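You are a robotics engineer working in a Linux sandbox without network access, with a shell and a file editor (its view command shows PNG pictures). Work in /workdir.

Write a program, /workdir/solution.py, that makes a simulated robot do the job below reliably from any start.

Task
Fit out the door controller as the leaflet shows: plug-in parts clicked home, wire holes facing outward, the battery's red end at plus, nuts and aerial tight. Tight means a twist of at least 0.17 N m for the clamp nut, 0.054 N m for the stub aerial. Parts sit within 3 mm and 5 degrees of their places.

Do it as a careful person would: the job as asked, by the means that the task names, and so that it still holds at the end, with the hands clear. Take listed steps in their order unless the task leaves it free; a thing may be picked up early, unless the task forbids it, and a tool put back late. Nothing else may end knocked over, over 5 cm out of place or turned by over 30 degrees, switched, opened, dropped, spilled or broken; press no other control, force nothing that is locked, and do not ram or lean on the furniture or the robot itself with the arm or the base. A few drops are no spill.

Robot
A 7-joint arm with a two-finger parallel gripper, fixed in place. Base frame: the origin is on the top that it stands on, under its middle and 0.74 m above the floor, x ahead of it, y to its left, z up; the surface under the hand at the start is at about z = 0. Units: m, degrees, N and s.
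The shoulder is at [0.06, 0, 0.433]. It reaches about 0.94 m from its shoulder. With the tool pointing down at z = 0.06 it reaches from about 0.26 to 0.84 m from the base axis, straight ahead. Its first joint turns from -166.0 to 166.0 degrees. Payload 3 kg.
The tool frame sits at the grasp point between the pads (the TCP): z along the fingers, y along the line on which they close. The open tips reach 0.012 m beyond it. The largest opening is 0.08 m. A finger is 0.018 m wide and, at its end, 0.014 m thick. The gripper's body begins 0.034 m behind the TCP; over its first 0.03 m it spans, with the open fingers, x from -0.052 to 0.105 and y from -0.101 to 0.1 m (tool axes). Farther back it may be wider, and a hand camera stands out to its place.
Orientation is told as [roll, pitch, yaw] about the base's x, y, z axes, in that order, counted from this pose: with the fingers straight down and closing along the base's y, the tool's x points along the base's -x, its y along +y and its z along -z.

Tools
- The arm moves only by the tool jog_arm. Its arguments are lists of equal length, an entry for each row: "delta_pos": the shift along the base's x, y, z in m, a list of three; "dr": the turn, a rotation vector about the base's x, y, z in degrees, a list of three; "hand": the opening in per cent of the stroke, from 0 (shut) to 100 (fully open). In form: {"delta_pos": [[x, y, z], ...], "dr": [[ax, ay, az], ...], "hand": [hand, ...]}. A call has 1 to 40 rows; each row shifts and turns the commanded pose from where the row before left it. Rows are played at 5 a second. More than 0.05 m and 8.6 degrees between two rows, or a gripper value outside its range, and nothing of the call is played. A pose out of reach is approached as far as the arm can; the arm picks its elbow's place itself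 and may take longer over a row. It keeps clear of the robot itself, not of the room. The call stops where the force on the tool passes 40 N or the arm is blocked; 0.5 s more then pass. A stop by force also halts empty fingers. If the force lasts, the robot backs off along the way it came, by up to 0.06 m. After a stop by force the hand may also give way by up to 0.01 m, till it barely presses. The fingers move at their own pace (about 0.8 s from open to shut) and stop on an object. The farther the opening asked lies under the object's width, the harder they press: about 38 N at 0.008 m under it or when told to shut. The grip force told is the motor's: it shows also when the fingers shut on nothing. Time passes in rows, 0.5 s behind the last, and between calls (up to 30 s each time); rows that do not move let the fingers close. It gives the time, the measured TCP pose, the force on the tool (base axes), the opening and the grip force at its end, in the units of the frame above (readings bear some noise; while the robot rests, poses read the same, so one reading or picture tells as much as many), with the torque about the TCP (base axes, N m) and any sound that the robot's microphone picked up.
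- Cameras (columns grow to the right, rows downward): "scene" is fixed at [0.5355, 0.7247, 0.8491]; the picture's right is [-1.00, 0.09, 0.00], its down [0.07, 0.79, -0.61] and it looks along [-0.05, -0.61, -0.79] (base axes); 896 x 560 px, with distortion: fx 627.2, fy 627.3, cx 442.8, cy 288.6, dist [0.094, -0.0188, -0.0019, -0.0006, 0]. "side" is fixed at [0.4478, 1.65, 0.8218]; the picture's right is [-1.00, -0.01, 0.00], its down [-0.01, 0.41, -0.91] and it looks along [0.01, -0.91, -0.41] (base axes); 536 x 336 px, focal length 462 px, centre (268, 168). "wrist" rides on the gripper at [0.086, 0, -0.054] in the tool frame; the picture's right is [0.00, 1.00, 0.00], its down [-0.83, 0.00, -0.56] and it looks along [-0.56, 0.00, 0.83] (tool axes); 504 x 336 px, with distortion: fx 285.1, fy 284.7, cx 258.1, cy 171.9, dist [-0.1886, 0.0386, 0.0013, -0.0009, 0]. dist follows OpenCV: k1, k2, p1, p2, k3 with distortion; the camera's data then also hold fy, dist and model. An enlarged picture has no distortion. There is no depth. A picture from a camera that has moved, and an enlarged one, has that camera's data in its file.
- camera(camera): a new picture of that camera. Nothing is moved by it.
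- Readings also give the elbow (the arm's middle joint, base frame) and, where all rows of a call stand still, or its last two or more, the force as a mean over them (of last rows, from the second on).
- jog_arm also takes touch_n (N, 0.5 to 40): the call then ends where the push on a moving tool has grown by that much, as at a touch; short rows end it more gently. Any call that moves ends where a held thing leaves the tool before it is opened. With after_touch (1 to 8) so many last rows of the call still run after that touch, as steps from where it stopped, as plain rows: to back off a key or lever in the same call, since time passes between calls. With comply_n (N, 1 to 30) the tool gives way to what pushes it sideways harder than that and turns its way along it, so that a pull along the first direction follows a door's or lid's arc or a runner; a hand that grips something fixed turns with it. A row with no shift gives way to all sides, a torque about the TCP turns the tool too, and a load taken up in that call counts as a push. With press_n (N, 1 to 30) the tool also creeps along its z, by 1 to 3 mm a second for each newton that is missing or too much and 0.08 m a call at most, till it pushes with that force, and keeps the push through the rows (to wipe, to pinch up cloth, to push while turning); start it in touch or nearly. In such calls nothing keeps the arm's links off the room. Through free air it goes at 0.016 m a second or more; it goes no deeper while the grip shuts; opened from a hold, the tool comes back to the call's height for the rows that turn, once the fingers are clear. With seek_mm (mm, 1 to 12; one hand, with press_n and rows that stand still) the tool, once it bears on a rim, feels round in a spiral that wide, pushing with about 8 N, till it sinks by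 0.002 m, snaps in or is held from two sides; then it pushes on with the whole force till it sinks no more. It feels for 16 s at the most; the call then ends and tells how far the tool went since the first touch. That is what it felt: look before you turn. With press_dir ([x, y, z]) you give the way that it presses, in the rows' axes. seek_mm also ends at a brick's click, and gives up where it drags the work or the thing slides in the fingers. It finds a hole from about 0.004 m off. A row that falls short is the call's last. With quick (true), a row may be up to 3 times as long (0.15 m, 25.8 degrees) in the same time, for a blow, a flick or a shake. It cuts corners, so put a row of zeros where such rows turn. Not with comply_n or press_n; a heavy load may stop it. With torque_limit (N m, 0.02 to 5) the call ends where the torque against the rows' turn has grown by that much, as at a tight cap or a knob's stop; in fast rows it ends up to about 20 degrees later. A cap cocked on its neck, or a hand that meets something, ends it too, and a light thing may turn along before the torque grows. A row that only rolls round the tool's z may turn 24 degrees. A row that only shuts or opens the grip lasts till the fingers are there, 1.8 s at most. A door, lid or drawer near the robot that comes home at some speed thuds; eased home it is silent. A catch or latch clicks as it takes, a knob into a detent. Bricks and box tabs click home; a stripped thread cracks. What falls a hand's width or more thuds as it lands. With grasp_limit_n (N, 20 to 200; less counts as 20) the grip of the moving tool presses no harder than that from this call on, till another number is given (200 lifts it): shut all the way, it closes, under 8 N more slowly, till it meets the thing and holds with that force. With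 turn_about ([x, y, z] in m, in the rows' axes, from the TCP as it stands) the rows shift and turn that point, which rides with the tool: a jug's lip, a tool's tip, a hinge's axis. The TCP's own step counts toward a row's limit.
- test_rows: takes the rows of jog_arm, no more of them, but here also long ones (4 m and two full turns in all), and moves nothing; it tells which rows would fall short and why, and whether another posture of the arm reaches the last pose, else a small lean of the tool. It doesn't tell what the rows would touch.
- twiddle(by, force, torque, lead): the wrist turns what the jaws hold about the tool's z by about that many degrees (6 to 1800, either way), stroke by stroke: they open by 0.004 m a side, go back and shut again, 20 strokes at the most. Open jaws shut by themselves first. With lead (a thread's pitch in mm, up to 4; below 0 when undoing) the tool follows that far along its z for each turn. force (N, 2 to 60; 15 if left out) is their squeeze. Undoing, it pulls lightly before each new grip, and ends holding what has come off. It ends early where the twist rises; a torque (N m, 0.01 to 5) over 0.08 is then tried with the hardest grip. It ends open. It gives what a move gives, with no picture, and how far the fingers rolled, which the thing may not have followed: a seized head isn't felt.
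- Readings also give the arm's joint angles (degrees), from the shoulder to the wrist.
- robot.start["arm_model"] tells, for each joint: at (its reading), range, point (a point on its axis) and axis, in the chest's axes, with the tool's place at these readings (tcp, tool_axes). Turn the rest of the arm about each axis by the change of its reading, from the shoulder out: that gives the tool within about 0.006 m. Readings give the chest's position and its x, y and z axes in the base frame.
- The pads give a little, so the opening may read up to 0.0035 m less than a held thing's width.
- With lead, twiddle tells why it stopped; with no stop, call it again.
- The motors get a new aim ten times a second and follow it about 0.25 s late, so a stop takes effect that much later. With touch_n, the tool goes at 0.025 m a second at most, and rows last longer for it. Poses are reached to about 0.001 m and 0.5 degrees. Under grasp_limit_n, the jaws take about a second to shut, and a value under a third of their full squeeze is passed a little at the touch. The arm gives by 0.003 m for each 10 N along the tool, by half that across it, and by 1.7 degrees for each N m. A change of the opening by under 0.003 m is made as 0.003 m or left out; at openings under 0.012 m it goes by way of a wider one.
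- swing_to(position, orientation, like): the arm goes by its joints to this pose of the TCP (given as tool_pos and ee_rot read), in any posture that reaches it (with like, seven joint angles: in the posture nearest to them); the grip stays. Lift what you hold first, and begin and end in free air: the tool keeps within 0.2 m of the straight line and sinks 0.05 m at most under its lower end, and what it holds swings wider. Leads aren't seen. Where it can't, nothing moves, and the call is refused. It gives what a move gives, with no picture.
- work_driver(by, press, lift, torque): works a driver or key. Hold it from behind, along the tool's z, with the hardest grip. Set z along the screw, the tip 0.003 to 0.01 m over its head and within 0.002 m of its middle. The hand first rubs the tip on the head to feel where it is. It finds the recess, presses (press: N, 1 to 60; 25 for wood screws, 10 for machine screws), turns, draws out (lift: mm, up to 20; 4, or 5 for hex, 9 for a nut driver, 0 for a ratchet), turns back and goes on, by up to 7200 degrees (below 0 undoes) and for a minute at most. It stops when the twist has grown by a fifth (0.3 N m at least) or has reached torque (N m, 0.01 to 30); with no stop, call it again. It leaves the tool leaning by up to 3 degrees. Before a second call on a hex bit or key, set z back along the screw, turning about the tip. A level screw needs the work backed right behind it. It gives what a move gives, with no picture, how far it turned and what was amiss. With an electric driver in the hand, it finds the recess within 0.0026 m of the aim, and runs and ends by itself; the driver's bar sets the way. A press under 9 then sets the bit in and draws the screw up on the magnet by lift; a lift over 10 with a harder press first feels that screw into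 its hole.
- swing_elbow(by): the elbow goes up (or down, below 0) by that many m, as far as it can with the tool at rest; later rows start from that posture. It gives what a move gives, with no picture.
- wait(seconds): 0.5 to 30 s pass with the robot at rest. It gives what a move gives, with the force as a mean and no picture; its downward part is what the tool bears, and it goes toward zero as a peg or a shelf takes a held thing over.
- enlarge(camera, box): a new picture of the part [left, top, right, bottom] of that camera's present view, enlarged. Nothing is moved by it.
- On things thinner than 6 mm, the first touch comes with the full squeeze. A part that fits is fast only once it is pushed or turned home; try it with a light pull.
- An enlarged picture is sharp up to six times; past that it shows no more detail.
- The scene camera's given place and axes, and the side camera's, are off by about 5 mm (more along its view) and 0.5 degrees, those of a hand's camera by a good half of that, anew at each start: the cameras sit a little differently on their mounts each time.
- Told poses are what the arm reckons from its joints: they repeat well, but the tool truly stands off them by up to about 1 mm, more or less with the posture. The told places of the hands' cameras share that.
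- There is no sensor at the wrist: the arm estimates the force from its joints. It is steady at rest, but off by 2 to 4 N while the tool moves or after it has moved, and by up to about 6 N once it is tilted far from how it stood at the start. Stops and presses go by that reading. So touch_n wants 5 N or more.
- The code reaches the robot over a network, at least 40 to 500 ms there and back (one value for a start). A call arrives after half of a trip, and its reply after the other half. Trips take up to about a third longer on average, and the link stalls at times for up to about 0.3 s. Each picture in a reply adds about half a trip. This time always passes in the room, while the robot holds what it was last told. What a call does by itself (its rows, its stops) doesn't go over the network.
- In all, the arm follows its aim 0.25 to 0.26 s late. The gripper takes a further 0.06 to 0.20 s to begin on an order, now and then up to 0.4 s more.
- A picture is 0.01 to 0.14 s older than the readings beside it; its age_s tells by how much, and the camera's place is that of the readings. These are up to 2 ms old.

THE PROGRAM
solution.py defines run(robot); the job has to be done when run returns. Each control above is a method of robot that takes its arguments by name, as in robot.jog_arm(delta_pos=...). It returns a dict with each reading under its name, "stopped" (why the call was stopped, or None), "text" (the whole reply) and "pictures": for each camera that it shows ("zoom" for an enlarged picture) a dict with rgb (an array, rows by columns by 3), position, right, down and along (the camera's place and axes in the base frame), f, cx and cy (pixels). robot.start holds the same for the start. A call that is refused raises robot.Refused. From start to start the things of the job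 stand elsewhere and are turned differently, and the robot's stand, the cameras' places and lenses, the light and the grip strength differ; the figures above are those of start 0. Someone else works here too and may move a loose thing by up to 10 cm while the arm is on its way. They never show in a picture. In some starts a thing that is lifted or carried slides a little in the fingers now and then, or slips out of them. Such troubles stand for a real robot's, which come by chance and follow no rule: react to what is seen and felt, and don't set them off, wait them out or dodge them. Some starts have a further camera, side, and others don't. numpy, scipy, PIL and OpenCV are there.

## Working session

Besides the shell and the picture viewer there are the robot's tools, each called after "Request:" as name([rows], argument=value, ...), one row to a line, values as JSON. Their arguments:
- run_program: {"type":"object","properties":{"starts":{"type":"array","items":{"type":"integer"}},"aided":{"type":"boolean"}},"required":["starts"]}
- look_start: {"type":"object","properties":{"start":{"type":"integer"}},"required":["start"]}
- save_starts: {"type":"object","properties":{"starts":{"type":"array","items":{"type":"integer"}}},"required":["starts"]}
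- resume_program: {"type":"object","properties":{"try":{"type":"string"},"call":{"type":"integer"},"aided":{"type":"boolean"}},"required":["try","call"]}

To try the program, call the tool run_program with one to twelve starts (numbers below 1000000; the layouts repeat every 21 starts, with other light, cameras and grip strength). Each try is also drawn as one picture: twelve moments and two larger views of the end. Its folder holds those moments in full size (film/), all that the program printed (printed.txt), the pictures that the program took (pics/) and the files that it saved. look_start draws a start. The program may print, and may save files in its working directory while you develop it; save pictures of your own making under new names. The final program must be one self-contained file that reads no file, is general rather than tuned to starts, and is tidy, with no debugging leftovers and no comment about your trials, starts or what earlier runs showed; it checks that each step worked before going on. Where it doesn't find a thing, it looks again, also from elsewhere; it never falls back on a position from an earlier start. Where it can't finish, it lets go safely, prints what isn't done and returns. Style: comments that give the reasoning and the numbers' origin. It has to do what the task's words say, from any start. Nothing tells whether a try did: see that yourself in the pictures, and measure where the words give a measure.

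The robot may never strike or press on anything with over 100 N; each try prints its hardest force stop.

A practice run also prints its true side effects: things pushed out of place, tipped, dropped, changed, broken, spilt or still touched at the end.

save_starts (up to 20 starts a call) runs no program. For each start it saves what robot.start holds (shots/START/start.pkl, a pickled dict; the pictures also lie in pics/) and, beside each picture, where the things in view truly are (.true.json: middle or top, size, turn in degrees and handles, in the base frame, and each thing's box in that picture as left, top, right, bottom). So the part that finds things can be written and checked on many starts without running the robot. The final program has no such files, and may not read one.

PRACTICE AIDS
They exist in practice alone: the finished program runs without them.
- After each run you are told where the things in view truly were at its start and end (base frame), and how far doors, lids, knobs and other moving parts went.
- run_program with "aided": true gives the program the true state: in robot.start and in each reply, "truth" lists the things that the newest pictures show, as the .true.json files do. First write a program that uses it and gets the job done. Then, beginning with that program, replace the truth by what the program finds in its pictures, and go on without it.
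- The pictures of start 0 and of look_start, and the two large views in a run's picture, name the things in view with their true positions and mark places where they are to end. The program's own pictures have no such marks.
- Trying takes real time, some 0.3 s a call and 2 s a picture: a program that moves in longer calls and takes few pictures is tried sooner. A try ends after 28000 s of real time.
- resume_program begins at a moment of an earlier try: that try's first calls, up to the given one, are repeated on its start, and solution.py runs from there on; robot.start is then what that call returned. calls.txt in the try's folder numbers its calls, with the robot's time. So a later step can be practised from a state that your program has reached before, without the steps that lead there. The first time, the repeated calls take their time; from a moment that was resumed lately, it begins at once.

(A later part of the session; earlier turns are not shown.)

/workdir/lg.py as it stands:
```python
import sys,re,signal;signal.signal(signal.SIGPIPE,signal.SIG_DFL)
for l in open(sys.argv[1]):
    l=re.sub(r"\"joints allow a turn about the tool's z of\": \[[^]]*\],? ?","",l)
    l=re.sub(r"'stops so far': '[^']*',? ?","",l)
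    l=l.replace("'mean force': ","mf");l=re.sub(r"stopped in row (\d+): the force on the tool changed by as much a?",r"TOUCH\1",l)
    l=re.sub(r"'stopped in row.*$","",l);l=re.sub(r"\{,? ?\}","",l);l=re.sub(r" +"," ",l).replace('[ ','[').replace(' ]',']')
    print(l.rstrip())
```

```bash
cd /workdir && python3 lg.py runs/025_start3/out.txt | grep -v " fit d" | awk '$1>=225 && $1<=330' | cut -c1-200
```

```text
225 421 DROP red fuse [-96. -6. -0.]
225 421 TROUBLE in seat dropped
227 424 jog {'touch_n': 15} [0. 0. 20.] z 128.8 F [0.1, 1.7, -2.5] o 0.0
227 424 RECOVERED from dropped
228 425 jog {'touch_n': 15} [0. 0. 9.1] z 137.9 F [0.9, 2.7, -1.7] o 0.0
230 428 match_board 0.71
230 428 settled d042 [-0.2 0. -1.8 0.1 0. -0.1]
230 428 agree 0.38
230 428 settled d043 [1.9 0. -1.6 0.1 0.1 -1.]
230 428 agree 0.38
230 428 CHECK_BOARD [0. 0. 0. 0. 0. 0.] 1.6
236 434 look_over d044 [244. 65.4 20.45]
240 442 interpret d045 red fuse 2 score 319 lead 107 [0.81 0.79] [211.4 60.1 11.] up [0. 1. -0.] 1.7
240 442 interpret d046 purple fuse 2 score 17 lead 22 [0.81 -0.66] [211.4 60.1 11.] up [0. 1. -0.] 1.4
240 442 find_again red fuse True
240 442 PLAN none red fuse 0.7
240 442 PLAN red fuse up [0. 1. -0.] width 22.0 28 at [0.1 12.3 13.9] lean 30 SNATCH 5.9
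243 457 REFUSED swing_to it found no way there; nothing moved from [11.4, -5.7, 6.4, 150.7, -24.9, 49.5, 28.8] {'position': [0.20906584691912128, 0.05760485916086787, 0.08805513627132909], 'orientatio
245 459 REFUSED swing_to it found no way there; nothing moved from [-1.6, 8.9, 14.2, 159.8, -37.3, 38.5, 29.0] {'position': [0.20906584691912128, 0.05760485916086787, 0.08805513627132909], 'orientatio
247 460 REFUSED swing_to it found no way there; nothing moved from [-8.3, 16.2, 18.2, 164.4, -43.4, 32.5, 29.3] {'position': [0.20906584691912128, 0.05760485916086787, 0.08805513627132909], 'orientati
249 462 REFUSED swing_to it found no way there; nothing moved from [-14.2, 20.1, 22.6, 166.4, -47.1, 30.6, 29.8] {'position': [0.20906584691912128, 0.05760485916086787, 0.08805513627132909], 'orientat
250 464 jog [-34.3 12.2 -7.8] z 89.7 F [1.3, 0.7, -0.8] o 27.9 {'out of reach, approached as far as the arm can': "row 4 (row 4: the arm would meet the robot's body; short by 0.005 m and 1.0 degrees)"
250 464 TROUBLE in take stopped on the way: out of reach
251 466 jog {'touch_n': 15} [0. 0. 20.] z 109.3 F [-0.3, 1.6, -0.8] o 27.9
251 466 RECOVERED from stopped on the way: out of reach
252 470 jog {'touch_n': 15} [0. 0. 20.] z 128.9 F [-0.5, 2.4, -0.3] o 27.9
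254 473 match_board 0.48
254 473 settled d047 [0.1 0.1 -0.2 -0. -0.2 0.1]
254 473 agree 0.43
254 473 settled d048 [0.1 0.1 -0.2 -0. -0.2 0.1]
254 473 agree 0.43
254 473 CHECK_BOARD [0. 0. 0. 0. 0. 0.] 1.6
254 473 PLAN none red fuse 0.8
254 473 PLAN red fuse up [0. 1. -0.] width 22.0 28 at [0.1 12.3 13.9] lean 30 SNATCH 5.6
256 483 REFUSED swing_to it found no way there; nothing moved from [6.5, -11.9, 28.8, 153.4, 7.8, 66.0, 34.9] {'position': [0.20906584691912128, 0.05760485916086787, 0.08805513627132909], 'orientation
258 485 REFUSED swing_to it found no way there; nothing moved from [-1.7, 5.5, 22.9, 161.2, -20.4, 46.5, 31.4] {'position': [0.20906584691912128, 0.05760485916086787, 0.08805513627132909], 'orientatio
260 487 REFUSED swing_to it found no way there; nothing moved from [-8.2, 14.3, 22.3, 165.1, -34.6, 36.5, 29.7] {'position': [0.20906584691912128, 0.05760485916086787, 0.08805513627132909], 'orientati
262 488 REFUSED swing_to it found no way there; nothing moved from [-12.1, 18.9, 22.6, 167.0, -42.0, 31.7, 29.1] {'position': [0.20906584691912128, 0.05760485916086787, 0.08805513627132909], 'orientat
263 490 jog [-28.8 8.8 -12.7] z 89.3 F [1.7, 1.9, 0.0] o 27.9 {'out of reach, approached as far as the arm can': "row 3 (row 3: the arm would meet the robot's body; short by 0.004 m and 1.0 degrees)"}
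263 490 TROUBLE in take stopped on the way: out of reach
264 492 jog {'touch_n': 15} [0. 0. 20.] z 110.3 F [-0.2, 1.8, -1.1] o 27.9
264 492 RECOVERED from stopped on the way: out of reach
265 496 jog {'touch_n': 15} [0. 0. 19.] z 128.8 F [-0.9, 0.9, -0.6] o 27.9
267 499 match_board 0.48
267 499 settled d049 [0.6 -0. -0.3 -0.1 -0.1 0.]
267 499 agree 0.43
267 499 settled d050 [0.6 -0. -0.3 -0.1 -0.1 0.5]
267 499 agree 0.43
267 499 CHECK_BOARD [0. 0. 0. 0. 0. 0.] 1.7
267 499 PLAN none red fuse 0.9
267 499 PLAN none red fuse 5.6
267 499 DRAG (array([223.37, 12.36, 28.02]), array([0., -15., -155.]), np.float64(0.08), array([10.42, -59.09, 0.])) 1.6
272 518 look_again d051 [0.5 -0.1 -0.1 0.2 -0.1 0.1]
272 518 shares 0.87
274 524 jog {'touch_n': 6} [0. 0. -50.4] z 28.3 F [-0.6, 1.7, 1.5] o 79.9 TOUCH11
275 525 jog {'touch_n': 6} [0. 0. -3.3] z 28.3 F [-1.4, 1.9, 2.1] o 79.9 TOUCH1
277 528 jog {'touch_n': 15} [10.4 -59.1 0.] z 27.4 F [-0.5, 1.3, 3.3] o 79.9 TOUCH4
279 532 jog {'touch_n': 15} [0. 0. 40.3] z 76.5 F [-0.3, 1.8, -0.6] o 79.9
284 540 interpret d052 red fuse 2 score 300 lead 123 [0.76 0.76] [211.3 55.8 11.] up [0. 1. -0.] 1.6
284 540 PLAN none red fuse 0.8
284 540 PLAN red fuse up [0. 1. -0.] width 22.0 32 at [0.2 12.3 14.] lean 30 SNATCH 6.0
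286 551 REFUSED swing_to it found no way there; nothing moved from [70.0, 21.2, -29.1, 157.4, 15.1, 44.0, 66.1] {'position': [0.20899296054643865, 0.05318567896884205, 0.0880551362713291], 'orientatio
288 554 REFUSED swing_to it found no way there; nothing moved from [25.5, 22.3, -2.3, 163.3, -18.3, 35.6, 47.8] {'position': [0.20899296054643865, 0.05318567896884205, 0.0880551362713291], 'orientatio
290 556 REFUSED swing_to it found no way there; nothing moved from [4.5, 22.9, 10.3, 166.0, -33.6, 31.6, 37.6] {'position': [0.20899296054643865, 0.05318567896884205, 0.0880551362713291], 'orientation
292 557 REFUSED swing_to it found no way there; nothing moved from [-6.5, 23.0, 16.9, 167.5, -42.1, 29.4, 33.0] {'position': [0.20899296054643865, 0.05318567896884205, 0.0880551362713291], 'orientatio
293 559 jog [-1.8 5.8 2.8] z 85.4 F [0.0, 2.4, -0.2] o 32.4 {'out of reach, approached as far as the arm can': "row 1 (row 1: the arm would meet the robot's body; short by 0.002 m and 4.0 degrees)"}
293 559 TROUBLE in take stopped on the way: out of reach
294 561 jog {'touch_n': 15} [0. 0. 20.] z 105.6 F [1.0, 2.0, -0.7] o 32.4
294 561 RECOVERED from stopped on the way: out of reach
295 563 jog {'touch_n': 15} [0. 0. 26.4] z 132.1 F [-0.4, 2.1, -1.0] o 32.4
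297 565 match_board 0.48
297 565 settled d053 [0.2 -0.1 -0.3 -0. -0.1 0.]
297 565 agree 0.44
297 565 settled d054 [0.2 -0.1 -0.3 -0. -0.1 0.]
297 565 agree 0.44
297 565 CHECK_BOARD [0. 0. 0. 0. 0. 0.] 1.4
297 565 PLAN none red fuse 0.8
297 565 PLAN red fuse up [0. 1. -0.] width 22.0 32 at [-1. 13. 16.5] lean -15 SNATCH 6.2
302 582 look_again d055 [0.3 0.1 0.2 -0.5 0.4 0.2]
302 582 shares 0.9
304 587 jog {'touch_n': 7} [0. 0. -41.9] z 23.6 F [0.1, 0.1, 1.6] o 32.4
305 587 look_again d056 [-0.5 -0.2 -0.6 -0. -0. -0.]
305 587 shares 9
306 589 jog [0. 0. 0.] z 23.7 F [-0.3, 0.4, 1.1] o 22.7 stopped in row 1: the force on the tool passed its limit at
307 591 jog {'touch_n': 15} [0. 0. 44.4] z 67.9 F [-1.3, -0.6, -1.5] o 15.4
307 591 low_route None 0.0
309 594 REFUSED swing_to it found no way there; nothing moved from [-0.7, 27.8, 31.2, 158.2, 137.9, -17.1, 51.5] {'position': [0.5165546566564605, 0.15882558064638855, 0.27654791536699674], 'orientati
314 604 jog {'touch_n': 6} [0. 0. -44.] z 24.2 F [-0.8, 0.9, 2.3] o 15.3
315 606 jog {'touch_n': 5} [0. 0. -16.] z 14.2 F [-0.3, 1.2, 1.8] o 15.3 TOUCH8
316 608 jog {'touch_n': 5} [0. 0. -6.1] z 14.2 F [0.2, 1.2, 1.8] o 15.3 TOUCH3
319 612 jog {'touch_n': 15} [0. 0. 27.9] z 42.9 F [-0.3, 2.0, -2.0] o 31.4
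320 615 jog {'touch_n': 15} [0. 0. 23.] z 65.8 F [-1.0, 1.4, -1.4] o 31.4
324 619 interpret d057 red fuse 2 score -129 lead 4 [0. -1.] [379. -249.9 2.7] up [0.96 -0.1 -0.27] 1.2
330 625 look_over d058 [376.53 -265.06 3.05]
```

```bash
cd /workdir && wc -l src/*.py && cat mk.sh && ls runs | tail -8
```

```text
   197 src/a_geometry.py
   149 src/b_models.py
   135 src/c_vision.py
   108 src/d_kinematics.py
   183 src/e_room.py
   192 src/f_arm.py
   122 src/g_board.py
   225 src/h_parts.py
   118 src/i_table.py
   281 src/j_bench.py
   317 src/k_plan.py
   498 src/m_job.py
  2525 total
#!/bin/bash
cat src/*.py "$@" > solution.py
025_start13
025_start14
025_start19
025_start3
025_start4
025_start5
025_start6
025_start9
```

```bash
cd /workdir && cat src/m_job.py
```

```text
# ---------------------------------------------------------------- handling the parts

def judge(kind, T, view, white, things):
    """A function that tells for poses near T the share of a part's edges that a view shows. Paint is no help in the hand's shade."""
    sheet = Sheet(view, white, things, kind.shape, apply(T, kind.shape.middle))
    sheet.blur(0.4)
    return lambda U: sheet.shares(sheet.probes(U, things), U)[0]


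class Hold:
    """A part between the pads, and its pose T in the tool's frame.

    One picture tells little about the distance from the camera, so T comes from where the part lay when it was
    taken. Later pictures are only compared with the first one, to see whether it has slid since.
    """

    def __init__(self, bench, part, squarely):
        arm = self.arm = bench.arm
        self.bench, self.part, self.kind, self.width, self.seen = bench, part, part.kind, arm.opening, None
        # Whether the part may be fast in its seat, and so must not be lifted.
        self.fast = part.screwed > OFF
        shape, lay = self.kind.shape, inv(arm.T) @ part.T
        # Shutting has turned the part's faces to the pads and centred it between them.
        across = pose(R=upright(Y))
        self.T = inv(across) @ righted(self.kind, across @ lay)
        self.T[1, 3] -= apply(self.T, shape.middle)[1]
        arm.load = np.vstack([apply(T, np.vstack([shape.corners[::3], shape.skin[0][::5]])) for T in (lay, self.T)])
        if squarely:
            view = self.photo()
            self.T = self.fit(view, self.T, (0.3, 0.3, 0.3, 0.7, 0.7, 0.7), (1, 0.8, 0.6, 0.4, 0.3, 0.3))
            self.seen = self.fit(view, self.T, (1, 0.3, 1, 1, 2, 1), (0.6, 0.4, 0.3, 0.25, 0.2, 0.2))

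    @property
    def grasp(self):
        return inv(self.T)

    @property
    def things(self):
        return self.bench.fixed() + self.bench.others([self.part])

    def photo(self):
        return self.arm.photo(apply(self.arm.T @ self.T, self.kind.shape.middle), self.kind.shape.radius + 0.008)

    def fit(self, view, T, doubt=(2, 0.3, 2, 1, 6, 1), sigmas=(1.5, 1.2, 1, 0.8, 0.6, 0.4, 0.3, 0.25, 0.2, 0.2)):
        """doubt is in mm and degrees, in the tool's axes: the pads fix the part across the jaws, along them it can slide and turn."""
        tool = self.arm.T
        axes = np.kron(np.eye(2), tool[:3, :3])
        prior = axes @ np.diag((np.array(doubt) * np.repeat([MM, np.pi / 180], 3)) ** -2.0) @ axes.T
        return inv(tool) @ refine(self.kind.shape, tool @ T, [view], sigmas, (tool @ T, prior), self.things)[0]

    def check(self):
        """Looks whether the part has slid between the pads, and follows it. Tells whether its pose is known."""
        if self.seen is None:
            return False
        view, tool = self.photo(), self.arm.T
        share = judge(self.kind, tool @ self.seen, view, self.bench.white, self.things)
        edges = share(tool @ self.seen)
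        # A part that sits still shows 0.6 of its edges or more. It slides the way of gravity, or turns between the pads.
        down = unit(-tool[2, :3] * [1, 0, 1])
        starts = itertools.product((0, 3, 6), (0, -12, 12)) if edges < 0.6 else [(0, 0)]
        tries = [self.fit(view, pose(down * slid * MM, turn(Y, angle)) @ self.seen) for slid, angle in starts]
        better = [share(tool @ T) for T in tries]
        # Other light alone moves the fit by up to 1 mm, from one edge of a bevel to the other, but gains little by it.
        if max(better) > edges + 0.12:
            seen, edges = tries[np.argmax(better)], max(better)
            self.T, self.seen = seen @ inv(self.seen) @ self.T, seen
        return edges >= 0.3


class Job:
    """The leaflet's steps, each made of looking, taking, turning the part over where needed, and fitting it."""

    # Places to try where a part misses its seat (mm): along the camera's view, which is the least sure, and across it.
    PECKS = ((0, 0), (1.5, 0), (-1.5, 0), (0, 1.3), (0, -1.3), (3, 0), (-3, 0))
    # Within this height of its home, a plug-in part is past its socket's bevelled rim.
    MOUTH = 0.005
    # The least twist that the task counts as tight (N m), and the thread's pitch (mm).
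    THREADS = {NUT: (0.17, 1.0), AERIAL: (0.054, 0.7)}

    def __init__(self, arm):
        self.arm, self.bench, self.hold = arm, Bench(arm), None
        # The opening that the jaws last shut from, and so can go back to.
        self.loose = STROKE

    def transit(self):
        return self.bench.transit([self.hold.part] if self.hold else [])

    def hover(self, T):
        """Goes to a place straight above the TCP pose T, in a posture from which the arm can sink to it."""
        arm, room = self.arm, self.transit()
        height = max(0.03, arm.headroom(room, T))
        if not any(arm.travel(room, shifted(T, Z * height), q) for q in self.bench.room().approach(T, height, arm.q)):
            raise Trouble('no way for the arm')

    def come_down(self, T, force=8):
        """Sideways till the hand is over T, then down to it. Gives the height that is left."""
        over = shifted(T, Z * (self.arm.aim[2, 3] - T[2, 3]))
        if self.arm.slide(over, 0.04):
            raise Trouble(f'stopped: {self.arm.stopped}')
        return self.arm.sink(T, force)

    def look_again(self, part, views, wary):
        """Checks with one more picture that the part lies as it did, and refines its pose."""
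        bench, kind = self.bench, part.kind
        things = bench.fixed() + bench.others([part])
        views.append(self.arm.photo(part.middle, kind.shape.radius + 0.01))
        prior = np.diag(np.r_[2 * MM, 2 * MM, 0.4 * MM, np.radians([0.8, 0.8, 3])] ** -2.0)
        T = refine(kind.shape, part.T, views, (1.5, 1.2, 1, 0.8, 0.6, 0.5, 0.4, 0.3, 0.3), (part.T, prior), things)[0]
        # A low camera may have a neighbour in its way.
        in_sight = len(kind.shape.visible(T, views[-1], things)) > 0.5 * len(kind.shape.visible(T, views[-1]))
        # A part in its place shows half of its edges or more, the dark and thin card a third.
        if in_sight and judge(kind, T, views[-1], bench.white, things)(T) < (0.4 if wary and kind is not CARD else 0.22):
            part.lose(part.middle)
            raise Trouble('the part is not where it was')
        nest = bench.nest(part) if kind is CARD else None
        if nest is not None:
            # Seen edge on, the card shows its place along its length and its height to 2 mm; its nest shows them to 0.5 mm.
            nest = bench.as_seen(nest, BOARD, views, bench.others())
            T = shifted(T, nest[:3, :3] @ (-apply(inv(nest), T[:3, 3]) * [1, 0, 1]))
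        part.T = T

    def centre(self, part, move):
        """Shuts the jaws on a nut crosswise, if there is room. Once taken it is then on the tool's axis, and turns without wobbling."""
        arm, hand, room = self.arm, self.arm.aim, self.bench.room([part])
        for sense in (1, -1):
            turns = np.outer(sense * np.arange(0, 91, 10), np.eye(7)[6])
            sweep = hand @ np.array([pose(R=R) for R in spin(2, turns[:, 6])])
            if (arm.joints.low[6] + 8 < arm.q[6] + 90 * sense < arm.joints.high[6] - 8 and room.arm_gap(arm.q + turns).min() > 0.008
                    and np.isfinite(crowding(room, sweep, move.width, move.opening)).all()):
                if not arm.slide(sweep[-1], touch_n=10):
                    arm.jaws(move.width - 0.003)
                    arm.jaws(move.opening)
                arm.slide(hand)
                part.T = shifted(part.T, (hand[:3, 3] - part.middle) * [1, 1, 0])
                return

    def take(self, part, move, wary):
        """Shuts the jaws on the part. Unless wary, a poor likeness in the last pictures is enough."""
        arm, kind, views = self.arm, part.kind, []
        arm.jaws(move.opening)
        self.hover(move.hand)
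        # From here on the part is described in the same way as the move does.
        part.T = planned = move.hand @ inv(move.grasp)
        self.look_again(part, views, wary)
        change = level(part.T @ inv(planned))[:3, :3]
        shift = (part.middle - apply(planned, kind.shape.middle)) * [1, 1, 0]
        left = self.come_down(pose(move.hand[:3, 3] + shift, change @ move.hand[:3, :3]), 7)
        if arm.stopped:
            arm.slide(shifted(arm.aim, Z * 0.5 * MM))
        if left > 0.003:
            part.lose(part.middle)
            raise Trouble('the fingers met something above the part')
        self.look_again(part, views, wary)
        if kind is NUT and move.seats and not part.screwed and part.T[2, 2] > 0.998:
            self.centre(part, move)
        self.loose = move.opening
        arm.jaws(0)
        # The pads' give makes the opening read up to 3.5 mm less than the part is wide.
        least, most = (move.width, move.width + 0.002) if move.goal is not None else (kind.shape.size.min(), move.opening - 0.002)
        if not max(least - 0.004, 0.002) < arm.opening < most:
            part.lose(part.middle)
            raise Trouble('the jaws missed the part')
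        self.hold = Hold(self.bench, part, move.goal is not None)
        part.lose(part.middle)

    def let_go(self, slack):
        """Opens the jaws a little, and rises clear."""
        arm, hold = self.arm, self.hold
        arm.load, self.hold = np.zeros((0, 3)), None
        hold.part.lose(apply(arm.T @ hold.T, hold.kind.shape.middle))
        if hold.part.fitted:
            hold.part.T = self.bench.board @ hold.part.seat
        arm.jaws(max(spread(hold.width + MM, slack), arm.asked))
        arm.rise(self.bench.room([hold.part], hold.part.last[2] + hold.kind.shape.size.max() / 2 - 0.015), 0.02)

    def parking(self):
        """A TCP pose that sets the part on open ground about as it is held, and the ground's height."""
        arm, room = self.arm, self.bench.room()
        lean = np.degrees(np.arcsin(arm.T[2, 0]))
        points = np.vstack([fingers(arm.opening, FINGER.corners) + MM * Z, arm.load])
        hands, grounds, costs = [], [], []
        for (rank, spot), share, yaw in itertools.product(enumerate(self.bench.open_spots(room, arm.T[:3, 3])), (1, 0.6, 0.3, 0), range(0, 360, 30)):
            R = spin(2, yaw) @ spin(1, lean * share) @ DOWN
            hands.append(pose(spot - Z * (points @ R[2]).min(), R))
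            grounds.append(spot[2])
            costs.append(0.1 * rank + abs(lean) * (1 - share) / 30)
        hands = np.array(hands)
        costs += crowding(room, hands, arm.opening, spread(arm.opening, TAKING)) + room.reach(hands, arm.q)[1]
        return hands[costs.argmin()], grounds[costs.argmin()]

    def put(self, move=None):
        """Lays the part on open ground, as the move has it or else just as it is held, and looks how it has settled."""
        arm, hold = self.arm, self.hold
        shape = hold.kind.shape
        arm.rise(self.transit(), 0.02)
        T, ground = (move.goal @ move.grasp, apply(move.goal, shape.corners)[:, 2].min()) if move else self.parking()
        self.hover(T)
        doubt = 0.008
        if move and hold.check():
            # If the part has turned between the pads, the hand makes up for as much of that as the table lets it.
            room, hand = self.bench.room(), T
            error = np.degrees(difference(move.goal, hand @ hold.T)[3:] @ hand[:3, 1])
            for R in [turn(hand[:3, 1], error * share) for share in (1, 0.6, 0.3, 0)] + [upright(-hand[:3, 2])]:
                T = grounded(shape, pose(hand[:3, 3], R @ hand[:3, :3]) @ hold.T, ground) @ hold.grasp
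                if np.isfinite(crowding(room, shifted(T, Z * MM)[None], hold.width, spread(hold.width, TAKING))[0]):
                    break
            doubt = 0.003
        left = self.come_down(shifted(T, Z * doubt), 6) + doubt
        if not arm.stopped:
            left = arm.sink(shifted(T, -Z * doubt), 5, 0.008) - doubt
        if left > doubt + 0.003:
            self.bench.avoid(apply(arm.T @ hold.T, shape.middle))
            raise Trouble('something is in the way of the part')
        arm.slide(shifted(arm.aim, Z * 0.4 * MM))
        self.let_go(TAKING)
        self.bench.study(hold.part, hold.part.last, 0.015)

    def draw(self, part, move):
        """Draws a part along under one finger's tip, and looks where it has got to."""
        arm = self.arm
        arm.jaws(move.opening)
        self.hover(move.hand)
        self.look_again(part, [], False)
        part.lose(part.middle)
        if abs(self.come_down(shifted(move.hand, -Z * 0.003), 6) - 0.003) > 0.0025:
            raise Trouble('the finger did not meet the part')
        # 2 mm deeper than the touch, the finger presses with about 7 N.
        arm.slide(shifted(arm.aim, -Z * 0.002))
        start = arm.aim
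        arm.slide(shifted(start, move.way), 0.02, touch_n=PULL)
        part.lose(part.last + (arm.aim - start)[:3, 3])
        arm.slide(shifted(arm.aim, Z * 0.01))
        self.bench.study(part, part.last, 0.02)

    def uncover(self, part):
        """Folds back the rim of a cloth where metal peeps out of it, and looks there. Tells whether the part is found."""
        arm, bench = self.arm, self.bench
        grid, plan = apply(bench.board, CELLS), peeping(bench.glances)
        for _ in range(3):
            plan *= (bench.heap > 0.008) & (bench.heap < 0.04) & ndimage.binary_erosion(bench.table, disc(0.04))
            # A fuse's blade makes about 0.2 on this plan, a cloth's hem up to 0.1.
            if plan.max() < 0.08:
                break
            spot = grid.reshape(-1, 3)[plan.argmax()]
            move = peel(spot, bench.room(), bench.bare.with_things(bench.others()), functools.partial(bench.on_plan, bench.heap))
            plan *= np.linalg.norm(grid - spot, axis=-1) > 0.03
            if move:
                hand, way = move
                self.loose = PINCH
                arm.jaws(PINCH)
                self.hover(hand)
                self.come_down(hand, 6)
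                arm.jaws(0)
                if arm.lift(0.08):
                    arm.slide(shifted(arm.aim, way), touch_n=PULL)
                arm.sink(shifted(arm.aim, Z * (hand[2, 3] + 0.015 - arm.aim[2, 3])), 6)
                arm.jaws(PINCH)
                arm.rise(self.transit(), 0.08)
                glances = bench.look_over(spot)
                if glances:
                    bench.note_cloth(spot, glances)
                if bench.search(part, glances, 3) or bench.study(part, spot * [1, 1, 0.5], 0.02):
                    return True
                plan = np.maximum(plan, peeping(glances))
        return False

    def line_up(self, seat):
        """Brings the part close over its seat, and measures both from there. Gives the seat as seen."""
        arm, bench, hold = self.arm, self.bench, self.hold
        arm.rise(self.transit(), 0.02)
        self.hover(seat @ hold.grasp)
        self.check_hold(seat)
        if self.come_down(shifted(seat @ hold.grasp, Z * (hold.part.entry + 0.008))) > 0.003:
            raise Trouble('something is in the way of the part')
        self.check_hold(seat)
        views = [arm.photo(seat[:3, 3], radius) for radius in (0.03, 0.07)]
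        return bench.as_seen(seat, CHASSIS, views, bench.others() + [(hold.kind.shape, arm.T @ hold.T)])

    def check_hold(self, seat):
        """Makes sure that the part, as it is held now, can still go into its seat."""
        hold, room = self.hold, self.bench.room()
        known = hold.check()
        T = shifted(seat @ hold.grasp, Z * 0.002)[None]
        free = np.isfinite(crowding(room, T, hold.width, spread(hold.width, LEAVING - MM)) + room.reach(T)[1])[0]
        on_axis = hold.T[2, 2] < -np.cos(np.radians(3)) and np.hypot(*hold.grasp[:2, 3]) < 1.5 * MM
        if not (known and free and (on_axis or hold.kind.fixing != 'screw')):
            raise Trouble('the part has slid too far between the pads')

    def push_home(self, T, firmly):
        """Pushes the part down till the hand is at T. Tells whether it is home, or a nut or the aerial on its thread."""
        arm, part = self.arm, self.hold.part
        if part.kind.fixing == 'screw':
            # On its thread's tip a part stands 4 mm lower than on the stud's top.
            return arm.push(T, 6) < part.entry - 0.0027
        if part.kind.fixing == 'lay':
            left = arm.push(T, 10)
            return left < 0.002 or left < part.entry - 0.002 and arm.push(T, 20) < 0.002
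        arm.clicked = False
        for force in (14, 24, 34, 45):
            clicked, left = arm.clicked, arm.push(T, force)
            # The click can come 2 mm before the end, and then one more push follows it.
            if clicked or arm.clicked and left < 0.8 * MM:
                break
            # Only a part that has found the socket's mouth gets the full force; on the rim that would turn it between the pads.
            if not arm.clicked and (left > part.entry + 0.002 or force > 20 and left > self.MOUTH and not firmly):
                break
        return arm.clicked

    def enter(self, seat, firmly):
        """Gets the part home or onto its thread, trying round about where it misses. Gives the seat as felt."""
        arm, hold = self.arm, self.hold
        for along, across in self.PECKS:
            side = unit((seat @ hold.grasp)[:3, 1] * [1, 1, 0])
            tried = shifted(seat, (along * np.cross(Z, side) + across * side) * MM)
            home = tried @ hold.grasp
            arm.slide(shifted(home, Z * max(arm.aim[2, 3] - home[2, 3], hold.part.entry + 0.002)), touch_n=10)
            if self.push_home(home, firmly and not along and not across):
                return tried
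            jammed = hold.kind.fixing == 'click' and arm.T[2, 3] - home[2, 3] < self.MOUTH
            out = max(home[2, 3] + hold.part.entry, arm.T[2, 3]) + 0.003
            # Anywhere else the card would fall flat, so it is left standing in its slot to be taken afresh.
            if jammed and hold.kind is CARD or not arm.lift(out - arm.aim[2, 3]):
                self.let_go(LEAVING)
                raise Trouble('the part is stuck')
            if jammed:
                raise Trouble('the part has given way between the pads')
            self.check_hold(seat)
        raise Trouble('the part does not go in')

    def due(self, part):
        """How far to screw a part on for now.

        A nut that bears on one end of the clamp tips it over the battery's edge, off the other stud's thread or hard
        against the other nut. So the two are done up by turns, neither more than one step ahead.
        """
        return min([TIGHT] + [other.screwed + 1 for other in self.bench.parts if other.kind is part.kind and other is not part])

    def screw(self, seat):
        """Turns the part down its thread as far as is due."""
        arm, hold, due = self.arm, self.hold, self.due(self.hold.part)
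        least, pitch = self.THREADS[hold.kind]
        home = seat[:3, 3] + Z * hold.grasp[2, 3]
        left, arm.load, arm.asked = arm.T[2, 3] - home[2], np.zeros((0, 3)), spread(hold.width, 0.012)
        hold.part.screwed = LOOSE
        # The hand wanders as it works, so it is set true after every two turns. Loose is about two turns short of the end.
        for _ in range(round(left / 0.002) - 1 if due == LOOSE else 6):
            # Once the fingers have rolled past the thread's end, they slip: then they grip harder, and less twist has to do.
            slipping = left < -1.5 * pitch * MM
            torque = least * (0.47 if due < TIGHT else 1.25 if slipping else 1.55)
            reply = arm.robot.twiddle(by=720, force=40 if slipping and due == TIGHT else 20, torque=torque, lead=pitch)
            arm.read(reply)
            if arm.opening < 0.002:
                hold.part.screwed = OFF
                raise Slipped('the part fell off its thread')
            # It wanders by up to 3.5 mm with the board at rest.
            if np.hypot(*(arm.T[:2, 3] - home[:2])) > 0.0045:
                raise Trouble('the hand has wandered off, perhaps with the board')
            left -= pitch * MM * reply.get('fingers rolled', 0) / 360
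            arm.slide(pose(home + Z * max(left, 0), upright(-arm.T[:3, 2]) @ arm.T[:3, :3]), touch_n=10)
            if due > LOOSE and 'rose to the torque' in reply['text'] or due == SNUG and slipping:
                hold.part.screwed = due
                break
            if reply.get('fingers rolled', 0) < 90:
                break

    def seat(self, seat, standing_in, firmly):
        """Fits the held part, which may stand in its seat already."""
        arm, hold = self.arm, self.hold
        part, screws = hold.part, hold.kind.fixing == 'screw'
        above = (arm.T @ hold.T - seat)[2, 3]
        # One that was right down before the push has had its click already.
        if standing_in and (screws or self.push_home(shifted(arm.aim, -Z * above), True) or above < MM):
            seat = shifted(seat, (arm.T @ hold.T - seat)[:3, 3] * [1, 1, 0])
        else:
            seat = self.enter(self.line_up(seat), firmly)
        hold.fast, part.fitted = True, part.kind.fixing == 'click'
        if screws:
            self.screw(seat)
        self.let_go(LEAVING)

    def choose(self, part, shunned, stops):
        """The next move for a part; where it cannot be got at, one that takes a neighbour out of the way."""
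        bench = self.bench
        room, room_with, seat = bench.room([part]), bench.room(), bench.board @ part.seat
        setting = part, room, room_with, seat, stages_for(part.kind, room, bench.board, bench.open_spots(room, seat[:3, 3])), shunned
        move = plan(*setting, stops) or stops < 3 and plan(*setting, 3)
        if not move or reluctance(move.hand[None], shunned)[0] > 1:
            on_table = functools.partial(bench.on_plan, bench.table)
            move = snatch(part, room, room_with, shunned) or drag(part, room, room_with, on_table, shunned) or move
        if move:
            return part, move
        loose = [other for other in bench.parts if other.T is not None and not (other.fitted or other.screwed or other is part)]
        for other in sorted(loose, key=lambda other: np.linalg.norm(other.middle - part.middle))[:3]:
            move = np.linalg.norm(other.middle - part.middle) < 0.13 and snatch(other, bench.room([other]), room_with, shunned)
            if move:
                return other, move
        part.lose(part.middle)
        raise Stuck('there is no way to take the part')

    def recover(self, trouble):
        """Gets the hand free and empty after trouble: what it holds is laid down, never let fall."""
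        arm = self.arm
        for attempt in range(4):
            try:
                if self.hold and isinstance(trouble, Slipped):
                    self.hold.part.lose(arm.T[:3, 3])
                    arm.load, self.hold = np.zeros((0, 3)), None
                    self.loose = 0
                if self.hold is None:
                    if arm.asked == 0:
                        arm.jaws(self.loose)
                    arm.rise(self.transit(), 0.02)
                elif self.hold.fast:
                    self.let_go(LEAVING)
                elif attempt < 2 and 'held back' not in str(trouble):
                    self.put()
                else:
                    arm.sink(shifted(arm.aim, -Z * arm.aim[2, 3]), 6)
                    arm.slide(shifted(arm.aim, Z * 0.5 * MM))
                    self.let_go(LEAVING)
                return
            except (Trouble, arm.robot.Refused) as more:
                trouble = more

    def fit(self, part):
        """Brings one part to its seat, whatever happens to it on the way."""
        bench, shunned, stops, troubles, shaken = self.bench, [], 3, [], False
        for _ in range(16):
            try:
                if shaken:
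                    shaken = False
                    bench.check_board()
                if part.fitted or part.T is None and not (bench.find_again(part) or self.uncover(part)):
                    return
                beside, above, angle = bench.off_seat(part)
                standing_in = beside < 0.0025 and above < part.entry - MM and angle < 7
                part.screwed = part.screwed if standing_in else OFF
                if standing_in and abs(above) < 0.002 and (part.screwed == TIGHT or part.kind.fixing == 'lay' and angle < 3):
                    part.T, part.fitted = bench.board @ part.seat, True
                    return
                if TIGHT > part.screwed >= self.due(part) and above < 0.004:
                    return
                taken, move = self.choose(part, shunned, stops)
                # The hand's pose counts as one to shun until the step at it has worked.
                shunned.append(move.hand)
                if isinstance(move, Drag):
                    self.draw(part, move)
                    shunned, stops = [], 3
                    continue
                self.take(taken, move, not troubles)
                if move.goal is None:
                    self.put()
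                    shunned, stops = [], 3
                    continue
                shunned[-1] = move.goal @ move.grasp
                if move.seats:
                    self.seat(move.goal, standing_in, bool(troubles))
                    shaken = part.screwed > OFF
                else:
                    self.put(move)
                    stops = max(stops - 1, 0)
                shunned.pop()
            except (Trouble, self.arm.robot.Refused) as trouble:
                print(f'{part.kind.name}: {trouble}')
                self.recover(trouble)
                stops, shaken = 3, True
                troubles.append(trouble)
                # A part that was misread may be read rightly at the next look, but hardly at the fourth.
                if sum(isinstance(earlier, Stuck) for earlier in troubles) == 3:
                    return

    def work(self):
        """Goes through the leaflet's steps; what would not go in its turn gets a second chance at the end."""
        parts = self.bench.parts
        self.bench.take_stock()
        # The clamp goes onto the battery, and the nuts onto the clamp.
        needs = {CLAMP: BATTERY, NUT: CLAMP}
        # Each nut has two turns before the aerial's: one to get it on, one to tighten it.
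        for part in 2 * (parts[:-1] + parts[-3:]):
            if not part.fitted and all(other.fitted for other in parts if other.kind is needs.get(part.kind)):
                self.fit(part)
        self.arm.rise(self.transit(), 0.2 - self.arm.T[2, 3])


def run(robot):
    job = None
    try:
        job = Job(Arm(robot))
        job.work()
    except Exception as trouble:
        # Whatever ends the job, the hand must not be left holding a part.
        print(f'Stopped: {trouble!r}')
        if job:
            job.recover(trouble)
    missing = [part.kind.name for part in job.bench.parts if not part.fitted] if job else [kind.name for kind, *_ in STEPS]
    print('Not done: ' + ', '.join(missing) if missing else 'All parts are fitted.')
```

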